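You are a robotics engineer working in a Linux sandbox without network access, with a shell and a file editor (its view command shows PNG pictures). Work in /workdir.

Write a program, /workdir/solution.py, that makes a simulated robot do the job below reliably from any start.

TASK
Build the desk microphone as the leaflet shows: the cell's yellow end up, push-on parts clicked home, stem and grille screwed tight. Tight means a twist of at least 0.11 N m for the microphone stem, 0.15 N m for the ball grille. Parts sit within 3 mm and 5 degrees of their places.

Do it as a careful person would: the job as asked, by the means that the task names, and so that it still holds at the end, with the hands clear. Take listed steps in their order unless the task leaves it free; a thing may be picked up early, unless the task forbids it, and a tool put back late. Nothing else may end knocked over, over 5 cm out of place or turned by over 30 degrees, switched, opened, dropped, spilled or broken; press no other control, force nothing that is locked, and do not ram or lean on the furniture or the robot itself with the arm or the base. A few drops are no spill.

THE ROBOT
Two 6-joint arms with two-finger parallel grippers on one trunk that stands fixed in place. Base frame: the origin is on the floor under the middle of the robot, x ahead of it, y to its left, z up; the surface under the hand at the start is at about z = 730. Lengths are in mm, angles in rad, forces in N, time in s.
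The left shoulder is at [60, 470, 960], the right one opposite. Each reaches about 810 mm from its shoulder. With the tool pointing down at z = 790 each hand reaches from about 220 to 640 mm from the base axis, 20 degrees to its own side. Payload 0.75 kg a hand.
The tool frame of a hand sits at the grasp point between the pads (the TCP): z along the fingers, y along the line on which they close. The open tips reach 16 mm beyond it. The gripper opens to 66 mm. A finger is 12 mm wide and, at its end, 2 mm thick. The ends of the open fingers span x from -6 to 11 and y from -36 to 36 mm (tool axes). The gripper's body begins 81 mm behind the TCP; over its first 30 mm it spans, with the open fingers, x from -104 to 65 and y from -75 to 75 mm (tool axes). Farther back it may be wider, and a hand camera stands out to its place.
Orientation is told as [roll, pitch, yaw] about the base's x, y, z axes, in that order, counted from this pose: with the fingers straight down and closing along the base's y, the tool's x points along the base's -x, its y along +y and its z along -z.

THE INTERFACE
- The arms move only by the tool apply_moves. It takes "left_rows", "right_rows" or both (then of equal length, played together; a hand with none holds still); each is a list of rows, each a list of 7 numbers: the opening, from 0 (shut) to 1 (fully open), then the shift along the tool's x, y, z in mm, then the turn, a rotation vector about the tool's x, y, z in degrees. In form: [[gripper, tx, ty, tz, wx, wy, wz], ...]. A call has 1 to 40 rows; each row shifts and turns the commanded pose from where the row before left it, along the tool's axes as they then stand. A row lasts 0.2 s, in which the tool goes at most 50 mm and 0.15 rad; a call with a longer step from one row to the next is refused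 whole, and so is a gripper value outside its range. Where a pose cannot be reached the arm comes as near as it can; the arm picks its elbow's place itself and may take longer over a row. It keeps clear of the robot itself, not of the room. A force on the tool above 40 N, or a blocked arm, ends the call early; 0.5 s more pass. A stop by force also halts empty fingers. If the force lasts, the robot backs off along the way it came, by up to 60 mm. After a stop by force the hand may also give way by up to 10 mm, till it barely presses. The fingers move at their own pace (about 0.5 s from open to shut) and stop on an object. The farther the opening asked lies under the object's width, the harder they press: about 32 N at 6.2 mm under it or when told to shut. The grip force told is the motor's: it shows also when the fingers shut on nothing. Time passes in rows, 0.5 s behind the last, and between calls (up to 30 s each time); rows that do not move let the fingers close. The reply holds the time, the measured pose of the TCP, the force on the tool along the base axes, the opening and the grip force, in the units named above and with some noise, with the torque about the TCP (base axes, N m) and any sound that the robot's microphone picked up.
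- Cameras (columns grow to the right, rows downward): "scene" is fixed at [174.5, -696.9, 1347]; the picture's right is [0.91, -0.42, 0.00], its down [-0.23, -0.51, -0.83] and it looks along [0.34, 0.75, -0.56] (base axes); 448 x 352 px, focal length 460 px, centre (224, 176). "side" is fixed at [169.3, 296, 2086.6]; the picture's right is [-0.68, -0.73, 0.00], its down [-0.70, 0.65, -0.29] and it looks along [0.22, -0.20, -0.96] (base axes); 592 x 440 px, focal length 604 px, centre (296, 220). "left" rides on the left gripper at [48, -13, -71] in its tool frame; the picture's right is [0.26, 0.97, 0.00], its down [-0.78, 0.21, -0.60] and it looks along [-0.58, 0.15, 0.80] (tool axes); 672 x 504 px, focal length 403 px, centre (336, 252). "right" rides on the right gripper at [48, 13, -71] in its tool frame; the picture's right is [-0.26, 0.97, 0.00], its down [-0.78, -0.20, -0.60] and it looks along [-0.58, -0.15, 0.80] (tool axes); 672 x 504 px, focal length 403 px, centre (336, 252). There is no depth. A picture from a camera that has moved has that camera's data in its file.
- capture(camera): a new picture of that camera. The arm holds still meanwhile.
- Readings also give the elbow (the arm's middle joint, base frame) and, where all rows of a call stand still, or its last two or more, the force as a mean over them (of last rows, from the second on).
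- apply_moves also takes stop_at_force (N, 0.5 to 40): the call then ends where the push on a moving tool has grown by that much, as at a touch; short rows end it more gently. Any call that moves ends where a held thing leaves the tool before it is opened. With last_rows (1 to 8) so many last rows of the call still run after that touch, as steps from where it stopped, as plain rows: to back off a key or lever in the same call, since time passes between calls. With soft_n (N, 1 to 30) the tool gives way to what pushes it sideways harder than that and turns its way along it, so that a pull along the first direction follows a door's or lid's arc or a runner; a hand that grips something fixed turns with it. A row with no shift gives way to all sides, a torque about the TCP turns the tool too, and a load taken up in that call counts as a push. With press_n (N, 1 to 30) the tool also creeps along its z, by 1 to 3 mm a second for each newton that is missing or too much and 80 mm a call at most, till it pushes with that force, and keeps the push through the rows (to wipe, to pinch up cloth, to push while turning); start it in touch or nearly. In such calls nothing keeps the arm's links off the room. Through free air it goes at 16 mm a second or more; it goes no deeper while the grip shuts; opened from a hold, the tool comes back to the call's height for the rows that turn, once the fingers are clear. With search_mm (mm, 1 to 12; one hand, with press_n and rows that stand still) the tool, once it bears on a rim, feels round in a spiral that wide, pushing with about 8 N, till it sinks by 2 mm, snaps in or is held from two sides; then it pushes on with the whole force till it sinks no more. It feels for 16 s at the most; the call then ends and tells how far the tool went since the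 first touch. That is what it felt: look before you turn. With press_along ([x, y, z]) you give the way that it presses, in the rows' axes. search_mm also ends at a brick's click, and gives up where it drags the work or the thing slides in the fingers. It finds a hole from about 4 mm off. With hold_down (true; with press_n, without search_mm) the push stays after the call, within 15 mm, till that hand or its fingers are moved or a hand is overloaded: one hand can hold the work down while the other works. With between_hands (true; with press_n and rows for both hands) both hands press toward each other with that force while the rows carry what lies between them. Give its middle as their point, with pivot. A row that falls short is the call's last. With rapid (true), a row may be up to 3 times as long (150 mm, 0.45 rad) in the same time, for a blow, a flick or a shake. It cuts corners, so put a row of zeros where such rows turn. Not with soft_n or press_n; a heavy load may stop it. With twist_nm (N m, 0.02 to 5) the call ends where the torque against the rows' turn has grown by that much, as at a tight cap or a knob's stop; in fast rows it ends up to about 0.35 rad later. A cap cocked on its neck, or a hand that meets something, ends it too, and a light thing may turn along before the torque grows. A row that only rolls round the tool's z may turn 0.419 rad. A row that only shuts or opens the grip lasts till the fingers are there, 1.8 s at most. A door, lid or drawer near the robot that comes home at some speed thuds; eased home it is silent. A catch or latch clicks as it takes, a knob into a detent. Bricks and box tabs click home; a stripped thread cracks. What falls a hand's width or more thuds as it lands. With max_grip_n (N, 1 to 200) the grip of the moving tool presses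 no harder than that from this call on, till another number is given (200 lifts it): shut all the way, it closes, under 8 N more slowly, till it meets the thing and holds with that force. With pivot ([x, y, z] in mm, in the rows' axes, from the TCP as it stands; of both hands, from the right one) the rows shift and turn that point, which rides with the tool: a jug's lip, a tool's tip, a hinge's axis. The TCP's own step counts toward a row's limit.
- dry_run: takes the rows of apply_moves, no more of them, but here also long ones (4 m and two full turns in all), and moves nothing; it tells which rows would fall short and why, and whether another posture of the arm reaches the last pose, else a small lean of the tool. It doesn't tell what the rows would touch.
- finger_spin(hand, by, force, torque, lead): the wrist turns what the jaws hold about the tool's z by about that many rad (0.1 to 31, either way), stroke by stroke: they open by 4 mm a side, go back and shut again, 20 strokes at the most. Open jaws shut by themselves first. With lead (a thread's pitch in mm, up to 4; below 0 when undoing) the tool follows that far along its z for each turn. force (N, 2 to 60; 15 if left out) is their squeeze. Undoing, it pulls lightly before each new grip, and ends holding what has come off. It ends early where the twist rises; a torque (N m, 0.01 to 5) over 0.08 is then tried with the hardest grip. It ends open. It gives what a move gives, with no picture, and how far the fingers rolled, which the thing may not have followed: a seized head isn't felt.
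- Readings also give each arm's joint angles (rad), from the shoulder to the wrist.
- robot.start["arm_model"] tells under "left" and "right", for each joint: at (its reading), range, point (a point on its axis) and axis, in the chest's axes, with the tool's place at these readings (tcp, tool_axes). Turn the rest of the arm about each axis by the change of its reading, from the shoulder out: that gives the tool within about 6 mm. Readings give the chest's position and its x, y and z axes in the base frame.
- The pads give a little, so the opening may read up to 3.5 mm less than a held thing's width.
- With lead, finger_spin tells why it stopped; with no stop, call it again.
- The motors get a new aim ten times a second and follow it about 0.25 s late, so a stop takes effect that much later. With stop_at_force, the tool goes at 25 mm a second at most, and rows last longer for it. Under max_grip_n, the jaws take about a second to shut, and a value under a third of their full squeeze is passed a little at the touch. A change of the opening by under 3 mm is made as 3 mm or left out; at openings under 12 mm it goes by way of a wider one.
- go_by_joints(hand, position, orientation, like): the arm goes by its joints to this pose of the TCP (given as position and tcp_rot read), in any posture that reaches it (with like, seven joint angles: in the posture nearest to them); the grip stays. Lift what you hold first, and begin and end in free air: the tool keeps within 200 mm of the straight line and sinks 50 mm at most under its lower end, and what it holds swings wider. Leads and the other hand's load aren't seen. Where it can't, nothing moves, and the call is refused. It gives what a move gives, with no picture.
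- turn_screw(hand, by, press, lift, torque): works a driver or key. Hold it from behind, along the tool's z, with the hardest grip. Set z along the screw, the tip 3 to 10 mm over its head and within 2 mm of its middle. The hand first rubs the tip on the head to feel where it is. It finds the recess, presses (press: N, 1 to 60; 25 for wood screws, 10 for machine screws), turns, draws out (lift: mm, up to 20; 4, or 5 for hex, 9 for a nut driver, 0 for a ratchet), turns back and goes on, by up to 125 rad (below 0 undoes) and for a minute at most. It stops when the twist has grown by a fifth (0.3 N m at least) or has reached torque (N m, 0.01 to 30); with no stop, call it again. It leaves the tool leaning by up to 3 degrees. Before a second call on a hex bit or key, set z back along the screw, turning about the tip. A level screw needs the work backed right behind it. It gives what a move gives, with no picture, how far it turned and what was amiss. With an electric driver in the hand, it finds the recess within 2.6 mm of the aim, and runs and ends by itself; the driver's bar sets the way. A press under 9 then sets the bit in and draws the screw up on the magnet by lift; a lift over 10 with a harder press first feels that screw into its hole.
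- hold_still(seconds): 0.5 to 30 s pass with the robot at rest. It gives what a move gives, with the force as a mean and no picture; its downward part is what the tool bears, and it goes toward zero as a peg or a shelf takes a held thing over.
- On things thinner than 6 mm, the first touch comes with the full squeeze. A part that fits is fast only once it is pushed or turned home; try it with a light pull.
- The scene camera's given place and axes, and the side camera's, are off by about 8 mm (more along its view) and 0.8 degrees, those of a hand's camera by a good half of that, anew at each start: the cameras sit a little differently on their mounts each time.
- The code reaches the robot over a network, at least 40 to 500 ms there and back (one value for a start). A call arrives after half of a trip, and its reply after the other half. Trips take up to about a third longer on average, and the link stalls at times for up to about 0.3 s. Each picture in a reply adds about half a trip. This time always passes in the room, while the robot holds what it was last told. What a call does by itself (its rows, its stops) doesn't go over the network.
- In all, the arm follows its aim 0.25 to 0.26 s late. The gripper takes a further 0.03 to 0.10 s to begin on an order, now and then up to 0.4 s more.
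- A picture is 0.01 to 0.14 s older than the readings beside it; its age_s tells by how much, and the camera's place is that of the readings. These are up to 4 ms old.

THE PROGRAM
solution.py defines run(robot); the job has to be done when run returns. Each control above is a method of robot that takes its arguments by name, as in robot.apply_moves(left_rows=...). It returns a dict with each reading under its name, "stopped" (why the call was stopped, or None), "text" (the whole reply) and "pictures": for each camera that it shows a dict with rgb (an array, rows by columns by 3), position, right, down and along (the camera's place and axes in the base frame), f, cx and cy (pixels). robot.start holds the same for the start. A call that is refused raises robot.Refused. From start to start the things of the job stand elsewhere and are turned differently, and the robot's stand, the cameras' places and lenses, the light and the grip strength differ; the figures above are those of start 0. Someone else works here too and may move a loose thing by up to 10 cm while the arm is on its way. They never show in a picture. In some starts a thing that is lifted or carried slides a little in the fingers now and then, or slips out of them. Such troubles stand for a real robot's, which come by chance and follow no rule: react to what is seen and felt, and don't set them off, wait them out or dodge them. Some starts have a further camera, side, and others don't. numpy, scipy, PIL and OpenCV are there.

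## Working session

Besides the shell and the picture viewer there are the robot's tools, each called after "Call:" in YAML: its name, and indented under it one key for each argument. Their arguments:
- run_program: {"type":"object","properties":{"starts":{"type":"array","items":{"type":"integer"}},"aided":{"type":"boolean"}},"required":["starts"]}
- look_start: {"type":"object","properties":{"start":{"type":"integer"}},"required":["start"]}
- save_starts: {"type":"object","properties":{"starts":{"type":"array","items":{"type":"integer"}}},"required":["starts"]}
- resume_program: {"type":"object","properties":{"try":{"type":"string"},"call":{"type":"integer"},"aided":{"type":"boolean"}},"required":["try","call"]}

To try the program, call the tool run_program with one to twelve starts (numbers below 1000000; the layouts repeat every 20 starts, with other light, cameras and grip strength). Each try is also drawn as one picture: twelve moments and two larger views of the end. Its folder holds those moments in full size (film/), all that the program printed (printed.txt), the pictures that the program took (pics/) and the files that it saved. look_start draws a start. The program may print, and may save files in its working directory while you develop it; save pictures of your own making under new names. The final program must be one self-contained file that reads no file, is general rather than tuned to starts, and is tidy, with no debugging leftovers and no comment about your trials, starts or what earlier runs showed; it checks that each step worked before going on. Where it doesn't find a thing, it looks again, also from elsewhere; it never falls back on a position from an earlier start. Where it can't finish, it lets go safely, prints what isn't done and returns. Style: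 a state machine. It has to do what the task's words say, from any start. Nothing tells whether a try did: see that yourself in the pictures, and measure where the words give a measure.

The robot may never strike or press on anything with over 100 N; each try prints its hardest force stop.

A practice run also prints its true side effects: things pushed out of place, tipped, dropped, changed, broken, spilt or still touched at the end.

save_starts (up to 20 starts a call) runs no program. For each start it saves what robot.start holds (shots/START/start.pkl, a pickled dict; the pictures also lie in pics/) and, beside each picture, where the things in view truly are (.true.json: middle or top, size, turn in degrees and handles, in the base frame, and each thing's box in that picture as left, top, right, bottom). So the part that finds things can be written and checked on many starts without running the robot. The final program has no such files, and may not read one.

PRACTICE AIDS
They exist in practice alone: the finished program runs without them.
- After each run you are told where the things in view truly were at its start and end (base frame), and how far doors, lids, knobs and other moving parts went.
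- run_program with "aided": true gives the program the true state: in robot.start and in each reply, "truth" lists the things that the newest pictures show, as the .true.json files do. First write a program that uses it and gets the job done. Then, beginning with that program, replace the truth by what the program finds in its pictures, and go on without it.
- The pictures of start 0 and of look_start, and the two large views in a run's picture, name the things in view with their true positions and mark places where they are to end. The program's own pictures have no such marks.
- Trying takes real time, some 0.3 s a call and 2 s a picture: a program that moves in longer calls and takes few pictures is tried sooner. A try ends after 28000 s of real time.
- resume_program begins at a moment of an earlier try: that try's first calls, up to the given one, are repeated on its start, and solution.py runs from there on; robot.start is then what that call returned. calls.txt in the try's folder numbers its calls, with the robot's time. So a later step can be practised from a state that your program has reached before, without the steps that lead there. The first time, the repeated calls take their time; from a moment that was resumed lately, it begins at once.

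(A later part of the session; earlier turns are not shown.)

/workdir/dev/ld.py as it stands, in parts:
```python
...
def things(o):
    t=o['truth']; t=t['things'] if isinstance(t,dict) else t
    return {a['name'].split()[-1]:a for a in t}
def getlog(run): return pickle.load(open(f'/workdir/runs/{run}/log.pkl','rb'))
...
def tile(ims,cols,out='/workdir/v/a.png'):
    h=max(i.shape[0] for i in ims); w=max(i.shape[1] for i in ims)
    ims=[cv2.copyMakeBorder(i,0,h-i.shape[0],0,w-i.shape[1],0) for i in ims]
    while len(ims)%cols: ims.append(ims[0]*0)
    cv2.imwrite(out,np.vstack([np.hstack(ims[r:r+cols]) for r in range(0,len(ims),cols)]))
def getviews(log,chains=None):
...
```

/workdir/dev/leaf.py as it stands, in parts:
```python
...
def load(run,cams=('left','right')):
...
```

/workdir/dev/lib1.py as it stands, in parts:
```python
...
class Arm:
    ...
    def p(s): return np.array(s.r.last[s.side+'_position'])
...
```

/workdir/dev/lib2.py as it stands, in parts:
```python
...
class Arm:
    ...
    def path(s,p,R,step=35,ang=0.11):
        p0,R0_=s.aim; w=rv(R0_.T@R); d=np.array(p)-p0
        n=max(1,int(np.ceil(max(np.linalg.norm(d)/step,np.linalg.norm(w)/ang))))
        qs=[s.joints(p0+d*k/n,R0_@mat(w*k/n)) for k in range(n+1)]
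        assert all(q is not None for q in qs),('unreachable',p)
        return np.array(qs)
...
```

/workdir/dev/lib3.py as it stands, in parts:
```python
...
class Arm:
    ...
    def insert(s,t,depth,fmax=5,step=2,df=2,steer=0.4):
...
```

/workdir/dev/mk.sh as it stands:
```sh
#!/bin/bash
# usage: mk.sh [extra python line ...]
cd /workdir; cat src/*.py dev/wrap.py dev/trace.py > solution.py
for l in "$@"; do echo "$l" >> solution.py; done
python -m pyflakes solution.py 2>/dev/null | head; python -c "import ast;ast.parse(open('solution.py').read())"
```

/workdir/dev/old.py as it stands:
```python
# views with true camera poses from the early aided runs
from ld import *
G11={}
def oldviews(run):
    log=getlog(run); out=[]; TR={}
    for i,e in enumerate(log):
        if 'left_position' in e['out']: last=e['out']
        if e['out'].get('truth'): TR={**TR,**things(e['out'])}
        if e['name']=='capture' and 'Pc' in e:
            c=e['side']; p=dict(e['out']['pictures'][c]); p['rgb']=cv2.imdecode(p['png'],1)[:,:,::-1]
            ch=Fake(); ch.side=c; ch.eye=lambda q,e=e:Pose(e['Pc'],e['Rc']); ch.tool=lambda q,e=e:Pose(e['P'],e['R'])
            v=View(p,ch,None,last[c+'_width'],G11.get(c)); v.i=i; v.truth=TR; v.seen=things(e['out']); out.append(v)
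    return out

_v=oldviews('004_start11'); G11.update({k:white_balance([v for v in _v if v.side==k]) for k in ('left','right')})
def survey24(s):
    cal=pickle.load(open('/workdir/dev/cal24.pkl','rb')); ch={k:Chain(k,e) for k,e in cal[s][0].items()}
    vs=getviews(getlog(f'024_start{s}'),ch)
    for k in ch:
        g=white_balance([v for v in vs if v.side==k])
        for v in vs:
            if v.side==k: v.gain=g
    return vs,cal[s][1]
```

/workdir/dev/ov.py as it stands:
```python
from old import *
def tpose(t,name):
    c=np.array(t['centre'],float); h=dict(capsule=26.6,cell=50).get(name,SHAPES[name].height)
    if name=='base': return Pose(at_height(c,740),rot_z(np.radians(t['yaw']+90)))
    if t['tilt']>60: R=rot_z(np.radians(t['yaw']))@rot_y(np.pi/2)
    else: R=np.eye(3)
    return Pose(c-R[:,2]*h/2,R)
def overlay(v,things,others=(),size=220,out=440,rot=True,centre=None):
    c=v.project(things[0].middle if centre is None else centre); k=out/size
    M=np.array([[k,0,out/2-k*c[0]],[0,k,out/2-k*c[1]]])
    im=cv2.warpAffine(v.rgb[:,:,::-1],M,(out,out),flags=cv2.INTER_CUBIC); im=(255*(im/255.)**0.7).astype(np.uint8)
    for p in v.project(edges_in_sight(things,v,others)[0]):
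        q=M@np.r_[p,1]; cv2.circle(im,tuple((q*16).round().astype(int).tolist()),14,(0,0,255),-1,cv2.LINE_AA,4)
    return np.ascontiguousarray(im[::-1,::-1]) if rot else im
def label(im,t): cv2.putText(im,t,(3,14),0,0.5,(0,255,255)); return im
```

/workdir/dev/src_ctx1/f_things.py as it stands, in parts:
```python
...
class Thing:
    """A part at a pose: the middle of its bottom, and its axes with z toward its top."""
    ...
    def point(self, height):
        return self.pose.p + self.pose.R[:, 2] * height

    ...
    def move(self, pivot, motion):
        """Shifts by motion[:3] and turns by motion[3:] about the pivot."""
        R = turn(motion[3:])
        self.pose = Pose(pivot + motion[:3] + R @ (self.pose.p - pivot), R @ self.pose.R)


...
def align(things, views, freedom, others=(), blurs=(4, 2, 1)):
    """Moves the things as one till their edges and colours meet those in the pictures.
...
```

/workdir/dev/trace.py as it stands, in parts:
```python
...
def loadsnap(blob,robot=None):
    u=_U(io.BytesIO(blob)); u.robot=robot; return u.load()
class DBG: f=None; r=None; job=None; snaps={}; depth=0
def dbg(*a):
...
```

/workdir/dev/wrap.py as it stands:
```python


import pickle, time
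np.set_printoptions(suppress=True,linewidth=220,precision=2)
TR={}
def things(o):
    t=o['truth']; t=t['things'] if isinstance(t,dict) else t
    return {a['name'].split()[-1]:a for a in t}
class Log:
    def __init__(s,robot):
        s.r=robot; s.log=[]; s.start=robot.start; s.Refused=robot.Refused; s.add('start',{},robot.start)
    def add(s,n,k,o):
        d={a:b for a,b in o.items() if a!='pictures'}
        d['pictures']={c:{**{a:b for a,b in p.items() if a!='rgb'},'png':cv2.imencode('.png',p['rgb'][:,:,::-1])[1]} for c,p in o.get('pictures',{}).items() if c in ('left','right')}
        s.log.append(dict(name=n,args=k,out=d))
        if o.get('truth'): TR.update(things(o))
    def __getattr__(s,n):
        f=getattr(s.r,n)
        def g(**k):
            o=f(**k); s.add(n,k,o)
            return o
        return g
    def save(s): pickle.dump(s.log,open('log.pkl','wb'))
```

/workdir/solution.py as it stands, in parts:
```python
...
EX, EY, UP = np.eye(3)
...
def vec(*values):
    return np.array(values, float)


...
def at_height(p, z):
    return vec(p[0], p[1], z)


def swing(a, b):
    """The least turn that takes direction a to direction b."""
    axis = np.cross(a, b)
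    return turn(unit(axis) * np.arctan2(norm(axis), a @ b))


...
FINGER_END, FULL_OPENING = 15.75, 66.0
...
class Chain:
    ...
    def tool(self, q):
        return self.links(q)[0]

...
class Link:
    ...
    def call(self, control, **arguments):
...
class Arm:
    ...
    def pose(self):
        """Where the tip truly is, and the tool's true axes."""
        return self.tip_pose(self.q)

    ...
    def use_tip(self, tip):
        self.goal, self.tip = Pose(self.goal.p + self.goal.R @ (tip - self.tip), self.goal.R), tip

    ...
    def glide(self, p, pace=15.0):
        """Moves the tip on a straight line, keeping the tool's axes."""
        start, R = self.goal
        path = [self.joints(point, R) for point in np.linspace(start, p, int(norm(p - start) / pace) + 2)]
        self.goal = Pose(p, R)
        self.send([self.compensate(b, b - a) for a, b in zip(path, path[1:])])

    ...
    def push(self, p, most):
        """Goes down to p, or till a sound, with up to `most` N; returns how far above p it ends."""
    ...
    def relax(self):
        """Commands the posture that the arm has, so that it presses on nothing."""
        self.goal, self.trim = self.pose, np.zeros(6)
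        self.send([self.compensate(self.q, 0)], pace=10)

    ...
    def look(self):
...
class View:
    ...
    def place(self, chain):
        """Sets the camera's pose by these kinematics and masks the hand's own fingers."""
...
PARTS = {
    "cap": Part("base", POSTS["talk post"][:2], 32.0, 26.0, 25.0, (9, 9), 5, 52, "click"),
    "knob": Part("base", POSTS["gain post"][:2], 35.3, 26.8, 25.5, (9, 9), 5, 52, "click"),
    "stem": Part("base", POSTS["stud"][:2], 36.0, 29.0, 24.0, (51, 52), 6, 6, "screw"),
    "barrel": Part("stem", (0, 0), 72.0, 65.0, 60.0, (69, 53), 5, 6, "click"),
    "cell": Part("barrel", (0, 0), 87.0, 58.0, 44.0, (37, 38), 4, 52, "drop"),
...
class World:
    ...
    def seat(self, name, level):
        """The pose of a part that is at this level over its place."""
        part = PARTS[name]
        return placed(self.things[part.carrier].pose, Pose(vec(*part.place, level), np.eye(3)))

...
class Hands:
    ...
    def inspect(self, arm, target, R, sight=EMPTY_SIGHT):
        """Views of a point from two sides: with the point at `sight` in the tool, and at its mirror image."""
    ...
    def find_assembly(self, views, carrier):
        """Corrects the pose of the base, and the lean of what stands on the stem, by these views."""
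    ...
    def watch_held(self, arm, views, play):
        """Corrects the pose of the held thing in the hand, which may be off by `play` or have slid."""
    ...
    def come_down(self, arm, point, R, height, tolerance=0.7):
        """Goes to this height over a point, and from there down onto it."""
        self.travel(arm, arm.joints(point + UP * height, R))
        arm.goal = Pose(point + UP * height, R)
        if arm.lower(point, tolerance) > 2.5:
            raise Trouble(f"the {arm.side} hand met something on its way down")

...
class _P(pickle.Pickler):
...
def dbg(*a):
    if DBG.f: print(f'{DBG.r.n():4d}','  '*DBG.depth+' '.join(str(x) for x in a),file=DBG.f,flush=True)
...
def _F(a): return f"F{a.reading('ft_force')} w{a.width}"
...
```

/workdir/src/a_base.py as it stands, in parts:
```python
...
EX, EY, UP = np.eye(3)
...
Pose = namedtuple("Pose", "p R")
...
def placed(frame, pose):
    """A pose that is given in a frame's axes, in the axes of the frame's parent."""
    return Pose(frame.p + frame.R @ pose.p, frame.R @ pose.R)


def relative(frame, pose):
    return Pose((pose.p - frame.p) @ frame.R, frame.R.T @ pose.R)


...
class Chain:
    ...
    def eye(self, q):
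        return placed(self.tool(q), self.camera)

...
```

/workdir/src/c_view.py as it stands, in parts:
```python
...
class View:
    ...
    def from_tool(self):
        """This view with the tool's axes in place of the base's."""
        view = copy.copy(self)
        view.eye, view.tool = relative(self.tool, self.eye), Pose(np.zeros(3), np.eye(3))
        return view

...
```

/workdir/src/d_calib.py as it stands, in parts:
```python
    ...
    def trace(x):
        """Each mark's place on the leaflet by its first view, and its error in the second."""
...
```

```bash
cd /workdir; cat > dev/t.py <<'E'
exec(open('/workdir/dev/ld.py').read())
for run,idx in (('028_start11',(1203,1204,1205,1206)),('028_start6',(711,712,713,714))):
    log=getlog(run)
    for i in idx:
        e=log[i]; o=e['out']; print(i,e['name'],{k:(v if k[-4:]!='rows' else (len(v),np.round(v[0],2))) for k,v in e['args'].items()},o.get('left_width'),o.get('left_grasp_force'),o.get('right_width'),o.get('right_grasp_force'),o.get('clock'),o.get('stopped'))
    print(log[idx[1]]['out']['text'][:600])
E
python dev/t.py; grep -E "^ 7(0[0-9]|1[0-9]|3[0-9])" runs/028_start6/dbg.txt | cut -c1-170;  awk '$1>=628 && $1<700' runs/028_start6/dbg.txt | cut -c1-170; grep -n "mm\b" dev/x_1[0-9].py | head -5; ls dev/x_*.py | wc -l; grep -c "" dev/x_*.py | tr '\n' ' '
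```

```text
1203 apply_moves {'right_rows': (1, array([ 0.99, -0.94, -2.11, -2.43,  0.62, -0.07,  0.09]))} 66.1 0.0 66.1 0.1 1465.0 None
1204 apply_moves {'right_rows': (1, array([0., 0., 0., 0., 0., 0., 0.])), 'max_grip_n': 200} 66.1 0.0 44.1 33.0 1466.6 None
1205 apply_moves {'left_rows': (1, array([1., 0., 0., 0., 0., 0., 0.])), 'max_grip_n': 200} 66.1 0.0 44.1 32.7 1467.5 None
1206 apply_moves {'left_rows': (1, array([ 1.  ,  2.84, -2.25, -3.57, -0.12,  0.09, -0.35]))} 66.1 0.1 44.1 33.0 1468.5 None
clock: 1466.6
left_position: [242.4, 424.7, 1026.3]
left_tcp_rot: [0.063, 0.024, -0.262]
left_ft_force: [-0.8, -1.3, -0.8]
left_mean force: [0.62, 0.27, -0.18]
left_wrist_torque: [-0.02, 0.04, -0.05]
left_width: 66.1
left_grasp_force: 0.0
left_joint angles: [0.309, -0.55, 0.0, 2.192, -0.061, 1.527, 0.049]
left_elbow: [-41.2, 502.0, 1246.9]
right_position: [263.7, -143.8, 782.7]
right_tcp_rot: [0.003, -0.283, 2.34]
right_ft_force: [0.9, 0.7, -0.4]
right_mean force: [0.32, 1.2, 0.13]
right_wrist_torque: [-0.01, -0.03, -0.03]
right_width: 44.1
right_grasp_force: 33.0
right_joint angles: [0.869, 0
711 apply_moves {'left_rows': (1, array([ 0.99,  0.33, -0.37,  0.86,  0.09, -0.  , -0.02]))} 65.7 0.0 28.2 19.3 928.4 None
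712 apply_moves {'left_rows': (1, array([0., 0., 0., 0., 0., 0., 0.])), 'max_grip_n': 200} 44.4 33.1 28.2 19.5 930.0 None
713 apply_moves {'left_rows': (1, array([0.92, 0.  , 0.  , 0.  , 0.  , 0.  , 0.  ])), 'max_grip_n': 200} 60.3 0.0 28.2 19.1 931.5 None
714 apply_moves {'left_rows': (2, array([ 0.92, -0.81, -1.42, -6.4 , -0.17, -0.45, -0.08]))} 60.3 0.0 28.2 19.0 932.6 None
clock: 930.0
left_position: [360.3, 78.9, 939.4]
left_tcp_rot: [-0.004, 0.016, -1.031]
left_ft_force: [0.3, -0.8, 5.8]
left_mean force: [0.59, -1.55, 4.45]
left_wrist_torque: [0.08, 0.07, 0.05]
left_width: 44.4
left_grasp_force: 33.1
left_joint angles: [0.915, 0.52, 0.0, 1.223, 0.002, 1.414, -0.119]
left_elbow: [182.0, 310.9, 1190.8]
right_position: [376.7, 70.8, 874.6]
right_tcp_rot: [-0.387, -1.481, 2.246]
right_ft_force: [-1.3, -2.4, -0.2]
right_mean force: [-1.9, -2.42, -0.15]
right_wrist_torque: [0.02, 0.1, 0.02]
right_width: 28.2
right_grasp_force: 19.5
right_joint angles: [0.754, 0.963,
 701   align x1 grille [360.7  72.5 927.5] ax [-0.008 -0.012  1.   ] moved [2.8 2.  6.3] e0.30 c0.98 n175 m0.25 true [356.  77. 926.] tilt 1 yaw -81.0 
 711   lower l to [360.7  72.4 931.4] miss [ 0.3  0.5 -0.2] n8 trim [ -8.5   7.5   3.1   7.8  -4.3 -11.8] F[ 0.7 -2.   2. ] w65.7 
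 712   !! TROUBLE the left hand has not got hold of the grille @ shut_on < take < screw
 712 == recover grille t=930
 718 == survey grille t=938
 734 == identify grille t=966
 734   search base NONE 0.17472754951046537 true [334.  74. 758.] tilt 0 yaw -85.0 (2.1s)
 734   !! TROUBLE the base was not found @ identify
 734 == recover grille t=966
 738 == survey grille t=972
 628 == check capsule t=824
 633   align x8 base [336.8  72.4 750.7] ax [0. 0. 1.] moved [-0.5  0.4 -1.4] e0.47 c0.82 n513 m0.37 true [334.  74. 758.] tilt 0 yaw -85.0 
 633   align x4 barrel [358.9  72.  866.7] ax [-0.011 -0.012  1.   ] moved [0.1 0.2 0.4] e0.52 c0.83 n509 m0.41 true [355.  75. 868.] tilt 2 yaw 65.0 
 633   align x1 capsule [358.   71.  918.8] ax [-0.011 -0.012  1.   ] moved [-0.4 -0.4  0.2] e0.53 c0.83 n261 m0.40 true [354.  73. 918.] tilt 2 yaw 27.0 
 633 == choose capsule t=829
 633 == fetch grille t=829
 633   plan grille right cost 0.6 lean 35 open 65 q [ 0.6   0.83  1.35 -0.59  1.12  1.96] 
 638   search grille [ 531.8 -274.3  768.4] ax [0. 0. 1.] e0.26 c0.79 n253 m0.19 true [ 531. -271.  768.] tilt 0 yaw 171.0 
 647   lower r to [ 531.8 -274.3  772.2] miss [-0.9 -0.   0. ] n7 trim [-0.6 -0.6  9.8 -8.8  0.1 -0.7] F[-1.8 -1.9  1.6] w66.0 
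 648   shut r grille at [ 531.1 -274.4  772.3] F[-0.5  0.6  2.8] w47.7 grip 32.9 
 649   align(hand) x1 grille [ 3.5 -1.2 12.4] ax [-0.569  0.006 -0.822] moved [ 0.9 -1.2  0.3] e0.31 c0.75 n188 m0.20 true [ 5.2 -0.2 11. ] 
 649   align(hand) x1 grille [ 4.  -1.2 11.8] ax [-0.536  0.005 -0.844] moved [ 1.5 -1.2 -0.3] e0.36 c0.75 n188 m0.23 true [ 5.2 -0.2 11. ] 
 650 == carry grille t=853
 650   dest seat [358.2  71.3 928.4] cost 0.0 slant 35 
 650 == offer grille t=853
 654   align(hand) x1 grille [ 3.4 -1.5 12.5] ax [-0.564  0.003 -0.826] moved [-0.  -0.2  0.1] e0.35 c0.73 n360 m0.23 true [ 3.2  3.9 13. ] 
 654   align(hand) x1 grille [ 2.7 -1.4 13.1] ax [-0.611  0.003 -0.791] moved [-0.7 -0.2  0.8] e0.31 c0.73 n384 m0.21 true [ 3.2  3.9 13. ] 
 654   align x8 base [336.2  71.  751. ] ax [0. 0. 1.] moved [-0.6 -1.4  0.3] e0.43 c0.80 n400 m0.32 true [334.  74. 758.] tilt 0 yaw -85.0 
 654   align x4 barrel [358.3  71.1 866.9] ax [-0.008 -0.012  1.   ] moved [0.1 0.3 0.4] e0.46 c0.81 n403 m0.34 true [355.  75. 868.] tilt 2 yaw 65.0 
 666   lower r to [357.8  70.4 934.9] miss [ 0.6  0.  -0.7] n11 trim [ 1.8  4.5 -8.6 -3.4 10.6 -0.3] F[1.6 2.3 1.4] w47.4 
 678   push r 6N miss [0.2 0.7 1.2] n12  F[ 3.3  4.6 12.2] w47.1 
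 681 == screw grille t=889
 686   align x9 base [338.   72.6 752.9] ax [0. 0. 1.] moved [1.8 1.6 1.9] e0.38 c0.83 n768 m0.31 true [334.  74. 758.] tilt 0 yaw -85.0 
 686   align x5 barrel [359.9  73.8 868.5] ax [-0.002 -0.004  1.   ] moved [-0.1  0.   0.1] e0.34 c0.81 n644 m0.27 true [356.  75. 868.] tilt 1 yaw 65.0 
 695   shut r barrel at [357.5  76.3 857.9] F[ 0.5 -1.   2.1] w28.2 grip 19.2 
23
dev/x_1.py:32 dev/x_10.py:12 dev/x_11.py:21 dev/x_12.py:9 dev/x_13.py:13 dev/x_14.py:12 dev/x_15.py:18 dev/x_16.py:19 dev/x_17.py:11 dev/x_2.py:28 dev/x_20.py:17 dev/x_21.py:21 dev/x_22.py:21 dev/x_23.py:20 dev/x_3.py:17 dev/x_4.py:29 dev/x_5.py:36 dev/x_6.py:20 dev/x_7.py:26 dev/x_8.py:12 dev/x_9.py:17 dev/x_cal.py:32 dev/x_geo.py:25 
```

```bash
cd /workdir; cat > dev/x_30.py <<'E'

REC=[]
def exp(job):
    world, hands, arm, name, part = job.world, job.hands, job.arm, job.name, PARTS[job.name]
    sight = vec(8, 32, max(arm.held.pose.p[2], FINGER_END) + 45)
    views = hands.inspect(arm, world.seat(name, part.meets).p, job.place.R, sight)
    hands.watch_held(arm, views, 0.4)
    hands.find_assembly(views, part.carrier)
    R = swing(job.place.R @ arm.held.pose.R[:, 2], UP) @ job.place.R
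    mouth = world.seat(name, part.meets).p
    arm.use_tip(arm.held.pose.p)
    rim=world.seat(name,87).p
    for dx,dy in [(0,0),(-1.2,0),(1.2,0),(0,1.2),(0,-1.2),(-1,-1),(1,1),(-1,1),(1,-1),(0,0),(-2,0),(0,-2),(2,0),(0,2),(0,0)]:
        o=vec(dx,dy,0)
        hands.come_down(arm, rim+o + 2 * UP, R, 22,0.5)
        v=arm.look(); p0=arm.pose.p-rim
        r=arm.push(rim+o-3*UP,2)
        w=arm.look(); p1=arm.pose.p-rim
        dbg('RESULT',o,'hover',p0,'end',p1,'CAUGHT' if r>1.5 else 'in')
        REC.append(dict(o=o,p0=p0,p1=p1,r=r,v=v,w=w))
        arm.relax(); arm.glide(at_height(arm.goal.p,rim[2]+22))
    b=io.BytesIO(); job.link.readings={k:v for k,v in job.link.readings.items() if k not in('pictures','truth')}; _P(b).dump((job,REC,views)); open('exp.pkl','wb').write(b.getvalue())
    return True
STOP=lambda name,job: name=='offer' and exp(job)
RESUME=('028_start11',654)
E
dev/mk.sh; cat dev/x_30.py >> solution.py
```

```text
(no output)
```

Call:
resume_program:
  try: "028_start11"
  call: 654
  aided: true

```text
start 11: the program ran to its end; ended at 1224 s after 417 calls; force stops 0; side effects: mic capsule is still touched; picture: runs/029_start11/film.png
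truly, at the start (base frame, mm): microphone cell middle [466.0, -96.0, 765.0], turned 103.0 degrees; channel colour ring middle [497.0, -271.0, 745.0], turned 168.0 degrees; gain wheel knob middle [333.0, 108.0, 748.0], turned -64.0 degrees; talk button cap middle [298.0, 245.0, 748.0], turned 142.0 degrees; microphone stem middle [379.0, 137.0, 750.0], turned 169.0 degrees; microphone barrel middle [412.0, 305.0, 756.0], turned 50.0 degrees; ball grille middle [306.0, -217.0, 768.0], turned -7.0 degrees; microphone capsule middle [518.0, -322.0, 753.0], turned -51.0 degrees; microphone base middle [423.0, 0.0, 758.0], turned -90.0 degrees; microphone work board middle [478.0, 0.0, 750.0], turned -90.0 degrees; microphone leaflet middle [642.0, 0.0, 873.0], turned -90.0 degrees
truly, at the end (base frame, mm): microphone cell middle [305.0, 38.0, 893.0], turned 143.0 degrees; channel colour ring middle [304.0, 37.0, 889.0], turned -90.0 degrees; gain wheel knob middle [256.0, 61.0, 774.0], turned -51.0 degrees; talk button cap middle [261.0, 5.0, 773.0], turned 69.0 degrees; microphone stem middle [304.0, 37.0, 800.0], turned 10.0 degrees; microphone barrel middle [304.0, 37.0, 868.0], turned 53.0 degrees; ball grille middle [306.0, -217.0, 768.0], turned -7.0 degrees; microphone capsule middle [303.0, 36.0, 948.0], turned -67.0 degrees; microphone base middle [282.0, 35.0, 758.0], turned -85.0 degrees; microphone work board middle [478.0, 0.0, 750.0], turned -90.0 degrees; microphone leaflet middle [642.0, 0.0, 873.0], turned -90.0 degrees
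```

```bash
cd /workdir; grep -E "RESULT|TROUBLE|Error|align" runs/029_start11/dbg.txt | cut -c1-170; cat > dev/t.py <<'E'
exec(open('/workdir/dev/ld.py').read()); exec(open('/workdir/dev/trace.py').read().split("class DBG")[0])
sys.path.insert(0,'/workdir/dev'); exec(open('/workdir/dev/ov.py').read().replace('from old import *',''))
job,REC,views=loadsnap(open('/workdir/runs/029_start11/exp.pkl','rb').read())
w=job.world; arm=job.arm
ims=[]
for r in REC[:3]:
    for v in (r['v'],r['w']):
        held=Thing('capsule',placed(v.tool,arm.held.pose))
        ims.append(label(overlay(v,[held,w.things['barrel'],w.things['cell'],w.things['ring']],size=260,out=520,centre=held.pose.p),str(r['o'])))
tile(ims[:4],2)
E
python dev/t.py
```

```text
 658   align(hand) x1 capsule [ 3.8 -0.1 11.2] ax [-0.252 -0.005 -0.968] moved [ 0.2  0.  -0.2] e0.65 c0.81 n394 m0.49 true [ 2.8  3.2 12.2] 
 658   align(hand) x1 capsule [ 3.8 -0.1 11.2] ax [-0.251 -0.005 -0.968] moved [ 0.2  0.  -0.2] e0.65 c0.81 n398 m0.49 true [ 2.8  3.2 12.2] 
 658   align x7 base [283.1  32.4 751.8] ax [0. 0. 1.] moved [-0.2  0.6  0.7] e0.44 c0.74 n591 m0.31 true [282.  35. 758.] tilt 0 yaw -85.0 
 658   align x3 barrel [305.   33.2 867.3] ax [ 0.002 -0.001  1.   ] moved [-0.1  0.1  0. ] e0.45 c0.71 n543 m0.31 true [304.  37. 868.] tilt 1 yaw 53.0 
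 674   RESULT [0. 0. 0.] hover [0.1 0.3 2.2] end [ 0.   0.8 -0.1] CAUGHT
 693   RESULT [-1.2  0.   0. ] hover [-1.6  0.3  2.1] end [-1.3  1.1 -0.5] CAUGHT
 715   RESULT [1.2 0.  0. ] hover [1.2 0.4 1.4] end [ 2.6  0.5 -0.3] CAUGHT
 731   RESULT [0.  1.2 0. ] hover [-0.1  1.1  1.7] end [ 1.3  1.2 -0.7] CAUGHT
 746   align(hand) x1 capsule [ 3.8 -0.1 11.1] ax [-0.229  0.002 -0.974] moved [ 0.1  0.  -0.2] e0.65 c0.91 n201 m0.52 true [ 5.7  1.  11.3] 
 746   align(hand) x1 capsule [ 3.9 -0.1 11. ] ax [-0.227  0.002 -0.974] moved [ 0.1  0.  -0.2] e0.66 c0.91 n201 m0.52 true [ 5.7  1.  11.3] 
 781   align(hand) x1 capsule [ 3.2 -0.1 12.8] ax [-0.259 -0.004 -0.966] moved [-0.7 -0.1 -0.1] e0.64 c0.80 n202 m0.45 true [ 5.2  0.8 12.4] 
 781   align(hand) x1 capsule [ 3.2 -0.1 12.8] ax [-0.259 -0.003 -0.966] moved [-0.7 -0.1 -0.1] e0.64 c0.80 n201 m0.44 true [ 5.2  0.8 12.4] 
 786   align(hand) x1 capsule [ 3.2 -0.1 12.9] ax [-0.259 -0.002 -0.966] moved [ 0.  -0.   0.1] e0.66 c0.90 n402 m0.55 true [ 2.1  3.3 13.5] 
 786   align(hand) x1 capsule [ 3.2 -0.1 12.9] ax [-0.26  -0.002 -0.966] moved [-0.  -0.   0.2] e0.66 c0.90 n402 m0.55 true [ 2.1  3.3 13.5] 
 786   align x7 base [283.7  32.2 752.5] ax [0. 0. 1.] moved [ 0.6 -0.2  0.7] e0.45 c0.71 n560 m0.30 true [282.  35. 758.] tilt 0 yaw -85.0 
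 786   align x3 barrel [305.5  33.9 867.7] ax [0.006 0.005 1.   ] moved [-0.1 -0.1 -0.3] e0.46 c0.69 n520 m0.30 true [304.  37. 868.] tilt 1 yaw 53.0 
 810   RESULT [0. 0. 0.] hover [-0.4 -0.9  1.7] end [ 1.1  1.1 -1.1] CAUGHT
 824   RESULT [-1.2  0.   0. ] hover [-1.  -0.1  1.2] end [-1.1  0.8 -0.7] CAUGHT
 851   RESULT [1.2 0.  0. ] hover [0.6 0.7 0.9] end [ 1.6  0.6 -1. ] CAUGHT
 864   RESULT [0.  1.2 0. ] hover [0.1 1.3 0.2] end [ 0.3  1.8 -1.1] CAUGHT
 877   RESULT [ 0.  -1.2  0. ] hover [-0.1 -1.4  1.1] end [ 0.3 -1.1 -0.5] CAUGHT
 891   RESULT [-1. -1.  0.] hover [-0.8 -1.2  2. ] end [-1.2 -0.6 -0.9] CAUGHT
 914   RESULT [1. 1. 0.] hover [1.1 0.9 1. ] end [ 1.2  2.1 -1.3] CAUGHT
 934   RESULT [-1.  1.  0.] hover [-1.3  0.9  0.8] end [-0.4  2.1 -1. ] CAUGHT
 957   RESULT [ 1. -1.  0.] hover [ 1.  -1.1  1.2] end [ 1.6  0.2 -1. ] CAUGHT
 975   RESULT [0. 0. 0.] hover [-0.1  0.2  0.7] end [-0.   0.3 -0.8] CAUGHT
 990   RESULT [-2.  0.  0.] hover [-1.8 -0.4  2.4] end [-1.5  0.6 -0.9] CAUGHT
1013   RESULT [ 0. -2.  0.] hover [-0.4 -1.8 -0.4] end [-0.1 -0.9 -0.8] CAUGHT
1031   RESULT [2. 0. 0.] hover [ 1.9 -0.2 -0. ] end [ 3.   0.7 -0.7] CAUGHT
1051   RESULT [0. 2. 0.] hover [-0.1  2.1  1.3] end [ 0.7  1.9 -1. ] CAUGHT
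1067   RESULT [0. 0. 0.] hover [0.3 0.2 2.1] end [ 0.1  0.6 -1. ] CAUGHT
```

View /workdir/v/a.png

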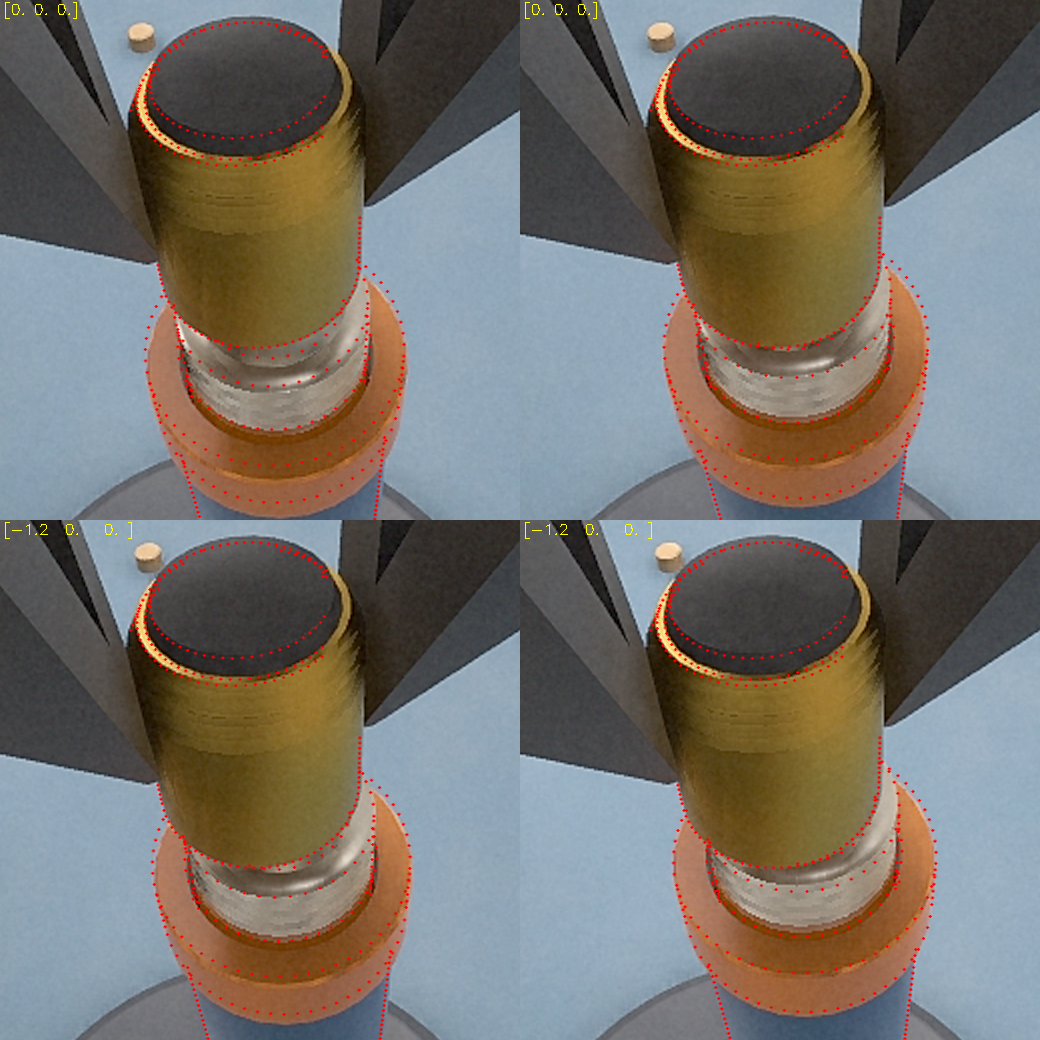

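```bash
cd /workdir; cat > dev/x_31.py <<'E'

REC=[]
def exp(job):
    world, hands, arm, name, part = job.world, job.hands, job.arm, job.name, PARTS[job.name]
    sight = vec(8, 32, max(arm.held.pose.p[2], FINGER_END) + 45)
    for dx,dy,pn,sm in [(0,0,4,3),(-1.2,0,4,3),(1.2,0,8,3),(0,1.2,8,3),(0,-1.2,2,2),(1,1,8,2)]:
        o=vec(dx,dy,0)
        views = hands.inspect(arm, world.seat(name, part.meets).p, job.place.R, sight)
        hands.watch_held(arm, views, 0.4)
        hands.find_assembly(views, part.carrier)
        R = swing(job.place.R @ arm.held.pose.R[:, 2], UP) @ job.place.R
        arm.use_tip(arm.held.pose.p)
        rim=world.seat(name,87).p
        hands.come_down(arm, rim+o + 1 * UP, R, 22,0.5)
        p0=arm.pose.p-rim; t0=job.link.readings['clock']
        rp=job.link.call('apply_moves',right_rows=[[0]*7]*2,press_n=pn,search_mm=sm,press_along=list(-arm.read.tool(arm.q).R[2]))
        p1=arm.pose.p-rim
        dbg('RESULT',o,pn,sm,'hover',p0,'end',p1,_F(arm),rp['clock']-t0,[l for l in rp['text'].split('\n') if not l.startswith(('left','right','chest','clock'))])
        w=arm.look()
        arm.glide(arm.goal.p+25*UP); dbg('after lift',arm.pose.p-arm.goal.p)
        arm.aim_known=False
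    return True
STOP=lambda name,job: name=='offer' and exp(job)
RESUME=('028_start11',654)
E
dev/mk.sh; cat dev/x_31.py >> solution.py
```

```text
(no output)
```

Call:
resume_program:
  try: "028_start11"
  call: 654
  aided: true

```text
start 11: the program ran to its end; ended at 1038 s after 111 calls; force stops 0; side effects: mic capsule is still touched; picture: runs/030_start11/film.png
truly, at the start (base frame, mm): microphone cell middle [466.0, -96.0, 765.0], turned 103.0 degrees; channel colour ring middle [497.0, -271.0, 745.0], turned 168.0 degrees; gain wheel knob middle [333.0, 108.0, 748.0], turned -64.0 degrees; talk button cap middle [298.0, 245.0, 748.0], turned 142.0 degrees; microphone stem middle [379.0, 137.0, 750.0], turned 169.0 degrees; microphone barrel middle [412.0, 305.0, 756.0], turned 50.0 degrees; ball grille middle [306.0, -217.0, 768.0], turned -7.0 degrees; microphone capsule middle [518.0, -322.0, 753.0], turned -51.0 degrees; microphone base middle [423.0, 0.0, 758.0], turned -90.0 degrees; microphone work board middle [478.0, 0.0, 750.0], turned -90.0 degrees; microphone leaflet middle [642.0, 0.0, 873.0], turned -90.0 degrees
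truly, at the end (base frame, mm): microphone cell middle [302.0, 35.0, 893.0], turned 141.0 degrees; channel colour ring middle [302.0, 35.0, 889.0], turned -92.0 degrees; gain wheel knob middle [255.0, 61.0, 774.0], turned -51.0 degrees; talk button cap middle [261.0, 5.0, 773.0], turned 69.0 degrees; microphone stem middle [304.0, 37.0, 800.0], turned 10.0 degrees; microphone barrel middle [303.0, 36.0, 868.0], turned 51.0 degrees; ball grille middle [306.0, -217.0, 768.0], turned -7.0 degrees; microphone capsule middle [301.0, 35.0, 926.0], turned -65.0 degrees; microphone base middle [282.0, 35.0, 758.0], turned -85.0 degrees; microphone work board middle [478.0, 0.0, 750.0], turned -90.0 degrees; microphone leaflet middle [642.0, 0.0, 873.0], turned -90.0 degrees
```

```bash
cd /workdir; grep -E "RESULT|TROUBLE|Error|align x3|after|align.hand" runs/030_start11/dbg.txt | cut -c1-420
```

```text
 658   align(hand) x1 capsule [ 3.8 -0.1 11.2] ax [-0.251 -0.005 -0.968] moved [ 0.2  0.  -0.2] e0.65 c0.87 n396 m0.53 true [ 1.8  2.8 11.9] 
 658   align(hand) x1 capsule [ 3.8 -0.1 11.2] ax [-0.251 -0.005 -0.968] moved [ 0.1  0.  -0.2] e0.65 c0.87 n398 m0.53 true [ 1.8  2.8 11.9] 
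 658   align x3 barrel [305.4  33.5 866.9] ax [-0.001 -0.003  1.   ] moved [ 0.1  0.1 -0. ] e0.46 c0.72 n545 m0.31 true [304.  37. 868.] tilt 1 yaw 53.0 
 672   RESULT [0. 0. 0.] 4 3 hover [ 0.  -0.1  0.4] end [ 1.9  3.8 -5.3] F[0.4 0.7 1.6] w22.8 4.899999999999977 ['the right tool went since the first touch: [0.7, 1.4, -5.5]', 'stopped in row 2 (right hand): it sank and bears again, or is held from two sides; the commanded pose is now the measured one']
 674   after lift [ 2.   2.5 -5.4]
 679   align(hand) x1 capsule [ 3.7 -0.1 11. ] ax [-0.316  0.005 -0.949] moved [-0.   0.  -0.3] e0.65 c0.94 n398 m0.57 true [ 2.7  3.  11.7] 
 679   align(hand) x1 capsule [ 3.7 -0.1 11.1] ax [-0.323  0.005 -0.946] moved [-0.1  0.  -0.1] e0.67 c0.93 n404 m0.59 true [ 2.7  3.  11.7] 
 679   align x3 barrel [306.1  34.7 866.7] ax [0.002 0.006 1.   ] moved [-0.1 -0.2 -0. ] e0.47 c0.70 n492 m0.31 true [304.  37. 868.] tilt 1 yaw 53.0 
 692   RESULT [-1.2  0.   0. ] 4 3 hover [-1.1  0.   0.7] end [-1.  -0.7  0.8] F[-1.4 -5.7  2.5] w22.8 17.699999999999932 ['the right tool went since the first touch: [-1.5, -3.3, 0.3]']
 694   after lift [-3.1 -1.8 -9. ]
 699   align(hand) x1 capsule [ 4.  -0.1 10.5] ax [-0.361  0.01  -0.933] moved [ 0.2 -0.  -0.4] e0.50 c0.94 n400 m0.44 true [ 2.2  3.  12. ] 
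 699   align(hand) x1 capsule [ 3.7 -0.1 11. ] ax [-0.395  0.014 -0.919] moved [-0.  -0.   0.1] e0.65 c0.92 n418 m0.56 true [ 2.2  3.  12. ] 
 699   align x3 barrel [304.4  32.3 866.4] ax [ 0.002 -0.004  1.   ] moved [-0.2  0.   0.1] e0.45 c0.67 n515 m0.28 true [303.  36. 868.] tilt 2 yaw 52.0 
 708   RESULT [1.2 0.  0. ] 8 3 hover [1.3 0.2 0.2] end [ 3.6  5.6 -5.8] F[-1.8 -3.5 10. ] w22.8 18.100000000000023 ['the right tool went since the first touch: [0.9, 2.2, -0.6]']
 710   after lift [ -0.1  -0.1 -21.9]
 715   align(hand) x1 capsule [ 3.6 -0.1 10.7] ax [-0.435  0.009 -0.9  ] moved [-0.1 -0.  -0.3] e0.65 c0.93 n414 m0.56 true [ 2.3  3.5 11. ] 
 715   align(hand) x1 capsule [ 3.6 -0.1 10.8] ax [-0.44   0.01  -0.898] moved [-0.1 -0.  -0.2] e0.66 c0.93 n420 m0.57 true [ 2.3  3.5 11. ] 
 715   align x3 barrel [304.9  32.9 866.8] ax [ 0.007 -0.002  1.   ] moved [-0.3  0.   0.1] e0.47 c0.72 n531 m0.32 true [304.  36. 868.] tilt 1 yaw 52.0 
 727   RESULT [0.  1.2 0. ] 8 3 hover [0.4 1.3 1.4] end [ 3.2  8.  -0.2] F[-2.5 -7.1  9.1] w22.8 17.700000000000045 ['the right tool went since the first touch: [1.0, 2.2, -0.5]']
 729   after lift [ -1.    3.4 -18.6]
 734   align(hand) x1 capsule [ 3.6 -0.1 10.5] ax [-0.494  0.012 -0.87 ] moved [-0.   0.  -0.2] e0.61 c0.93 n418 m0.53 true [ 2.8  2.7 11.3] 
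 734   align(hand) x1 capsule [ 3.6 -0.1 10.7] ax [-0.505  0.013 -0.863] moved [-0.1 -0.   0. ] e0.65 c0.93 n424 m0.56 true [ 2.8  2.7 11.3] 
 734   align x3 barrel [304.7  34.5 866.7] ax [0.002 0.008 1.   ] moved [ 0.3  0.1 -0.4] e0.47 c0.71 n534 m0.31 true [304.  37. 868.] tilt 1 yaw 52.0 
 743   RESULT [ 0.  -1.2  0. ] 2 2 hover [ 0.3 -1.5 -0.8] end [ 1.7  1.1 -5.3] F[ 0.1 -0.7  5.4] w22.8 18.700000000000045 ['the right tool went since the first touch: [0.7, 0.2, 0.0]']
 745   after lift [ -0.5  -1.8 -21.7]
 750   align(hand) x1 capsule [ 3.6 -0.1 10.7] ax [-0.506  0.014 -0.863] moved [ 0.  -0.   0.2] e0.65 c0.96 n424 m0.58 true [ 2.9  2.4 11.7] 
 750   align(hand) x1 capsule [ 3.6 -0.1 10.8] ax [-0.507  0.013 -0.862] moved [ 0.  -0.   0.2] e0.65 c0.96 n424 m0.58 true [ 2.9  2.4 11.7] 
 750   align x3 barrel [304.   32.3 866.8] ax [ 0.005 -0.003  1.   ] moved [-0.2  0.   0. ] e0.47 c0.69 n529 m0.31 true [303.  36. 868.] tilt 2 yaw 52.0 
 761   RESULT [1. 1. 0.] 8 2 hover [0.6 1.  0.9] end [ 2.6  7.6 -0.4] F[-1.3 -4.5 10. ] w22.8 18.100000000000023 ['the right tool went since the first touch: [-0.3, 1.0, -0.8]']
 763   after lift [ -0.8  -0.8 -25.2]
```

```bash
cd /workdir; cat > dev/l2.py <<'E'
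exec(open('/workdir/dev/ld.py').read()); exec(open('/workdir/dev/trace.py').read().split("class DBG")[0])
exec(open('/workdir/dev/ov.py').read().replace('from old import *',''))
def snap(run,call):
    s=pickle.load(open(f'/workdir/runs/{run}/snaps.pkl','rb')); return loadsnap(s[call][1])
def runviews(run,job):
    vs=getviews(getlog(run),{a.side:a.chain for a in job.arms})
    for v in vs: v.gain=[a.gain for a in job.arms if a.side==v.side][0]
    return vs
E
cat > dev/t.py <<'E'
exec(open('/workdir/dev/l2.py').read())
job,REC,views=loadsnap(open('/workdir/runs/029_start11/exp.pkl','rb').read())
w=job.world; arm=job.arm
def rel(v,level):
    held=Thing('capsule',arm.held.pose)
    lever=held.middle-vec(3,0,11)
    m1=align([held],[v.from_tool()],np.array([[.3,0,0,0,0,0],[0,0.3,0,0,0,0],[0,0,0.3,0,0,0],[0,0,0,0.01,0,0],0.1*np.r_[np.cross(EY,lever),EY]]),(),(4,2,1))
    h=Thing('capsule',placed(v.tool,held.pose))
    up=[Thing(n,w.things[n].pose) for n in ('barrel',)]
    if level: up[0].move(up[0].middle,np.r_[0,0,h.pose.p[2]-up[0].point(level)[2],0,0,0])
    lever=up[0].middle-up[0].point(8)
    fr=np.vstack([np.diag([1.5,1.5,0.1,0,0,0])[:3],*(0.02*np.r_[np.cross(a,lever),a] for a in (EX,EY))])
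    m2=align(up,[v],fr,[h,w.things['ring']],(3,1.5,1))
    d=relative(up[0].pose,h.pose)
    return d.p,np.degrees(d.R[:2,2]),m1,m2,[h,up[0]]
print('tool x',views[0].tool.R[:,0])
for r in REC[:15]:
    a=rel(r['v'],None); b=rel(r['w'],87)
    print(r['o'][:2],'hover',r['p0'],a[0],'| contact',r['p1'],b[0],b[1],'%.2f %.2f'%(b[2].edges,b[3].edges))
vs=runviews('030_start11',job); ims=[]
for v in vs:
    if v.i+654 in(673,709,744):
        b=rel(v,81.7); print('IN',b[0],b[1],'%.2f %.2f'%(b[2].edges,b[3].edges)); ims.append(overlay(v,b[4],size=260,out=400,centre=b[4][0].pose.p))
tile(ims,3)
E
python dev/t.py
```

```text
tool x [-0.5 -0.8 -0.3]
[0. 0.] hover [0.1 0.3 2.2] [-2.4 -0.6 88.4] | contact [ 0.   0.8 -0.1] [ 1.1  1.8 87. ] [0.7 1.3] 0.49 0.39
[-1.2  0. ] hover [-1.6  0.3  2.1] [-3.9 -0.8 88. ] | contact [-1.3  1.1 -0.5] [-3.5 -0.5 86.9] [-0.8 -0.2] 0.53 0.47
[1.2 0. ] hover [1.2 0.4 1.4] [-1.4 -1.7 87.7] | contact [ 2.6  0.5 -0.3] [-0.2 -2.6 86.9] [-1.6 -1.1] 0.56 0.39
[0.  1.2] hover [-0.1  1.1  1.7] [-1.8 -1.2 88. ] | contact [ 1.3  1.2 -0.7] [-0.4 -0.7 87. ] [-1.  -1.4] 0.55 0.42
[0. 0.] hover [-0.4 -0.9  1.7] [-2.9 -2.7 89.1] | contact [ 1.1  1.1 -1.1] [ 2.   1.3 87. ] [0.8 0.2] 0.61 0.39
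[-1.2  0. ] hover [-1.  -0.1  1.2] [-2.8 -0.8 88.6] | contact [-1.1  0.8 -0.7] [-3.1 -0.3 87. ] [-1.6 -1.6] 0.63 0.43
[1.2 0. ] hover [0.6 0.7 0.9] [-1.2  0.3 88.2] | contact [ 1.6  0.6 -1. ] [-1.6 -0.4 87. ] [-1.2  0.4] 0.65 0.37
[0.  1.2] hover [0.1 1.3 0.2] [-2.6  0.7 87.7] | contact [ 0.3  1.8 -1.1] [-2.9  0.6 87. ] [-0.9  0.4] 0.62 0.40
[ 0.  -1.2] hover [-0.1 -1.4  1.1] [-1.4 -3.  88.6] | contact [ 0.3 -1.1 -0.5] [-3.1 -3.2 87. ] [-0.4  1.1] 0.62 0.43
[-1. -1.] hover [-0.8 -1.2  2. ] [-1.6 -3.2 89.3] | contact [-1.2 -0.6 -0.9] [-2.8 -1.3 87. ] [0.9 0.7] 0.61 0.47
[1. 1.] hover [1.1 0.9 1. ] [ 2.2  2.3 88.3] | contact [ 1.2  2.1 -1.3] [ 3.1  3.5 86.8] [1.9 2.1] 0.62 0.39
[-1.  1.] hover [-1.3  0.9  0.8] [-3.7  0.1 88.3] | contact [-0.4  2.1 -1. ] [ 1.5  3.7 86.9] [2.1 1.9] 0.64 0.40
[ 1. -1.] hover [ 1.  -1.1  1.2] [-0.5 -2.  88.6] | contact [ 1.6  0.2 -1. ] [-1.  -2.3 86.9] [-0.8 -0.4] 0.63 0.38
[0. 0.] hover [-0.1  0.2  0.7] [-2.5 -1.5 88.3] | contact [-0.   0.3 -0.8] [ 0.6  0.8 87. ] [1.2 1.1] 0.62 0.39
[-2.  0.] hover [-1.8 -0.4  2.4] [-4.2 -1.1 89.9] | contact [-1.5  0.6 -0.9] [-0.1  1.6 87. ] [2.1 1.3] 0.64 0.43
IN [ 1.6  1.5 81.7] [2.2 3. ] 0.57 0.39
IN [ 1.4  3.  81.7] [1.2 1.9] 0.50 0.31
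IN [ 1.   2.7 81.7] [0.5 1.6] 0.53 0.31
```

```bash
cd /workdir; cat > dev/t.py <<'E'
exec(open('/workdir/dev/l2.py').read())
job=snap('028_start11',654)
w=job.world; arm=job.arm
vs=runviews('030_start11',job); ims=[]
for v in vs:
    if v.i+654 in(673,744):
        held=Thing('capsule',arm.held.pose); lever=held.middle-vec(3,0,11)
        for _ in range(2): m1=align([held],[v.from_tool()],np.array([[.3,0,0,0,0,0],[0,0.3,0,0,0,0],[0,0,0.3,0,0,0],[0,0,0,0.01,0,0],0.15*np.r_[np.cross(EY,lever),EY]]),(),(6,4,2,1))
        h=Thing('capsule',placed(v.tool,held.pose)); print(h.pose.p,h.pose.R[:,2],m1)
        b=Thing('barrel',Pose(h.pose.p-81.5*UP,np.eye(3))); r=Thing('ring',Pose(b.point(60),np.eye(3)))
        im=overlay(v,[h,b,r],size=260,out=520,centre=h.pose.p); ims+=[im]
        im=overlay(v,[Thing('cap',Pose(vec(0,0,0),np.eye(3)))],size=260,out=520,centre=h.pose.p); ims+=[im]
tile(ims,2)
E
python dev/t.py
```

```text
[306.4  36.3 905.4] [0. 0. 1.] Match(edges=np.float64(0.6388244185419789), colour=np.float64(0.8706445068693562), count=204)
[305.7  35.8 904.9] [-0.  0.  1.] Match(edges=np.float64(0.6133323243684713), colour=np.float64(0.9047838821396132), count=211)
```

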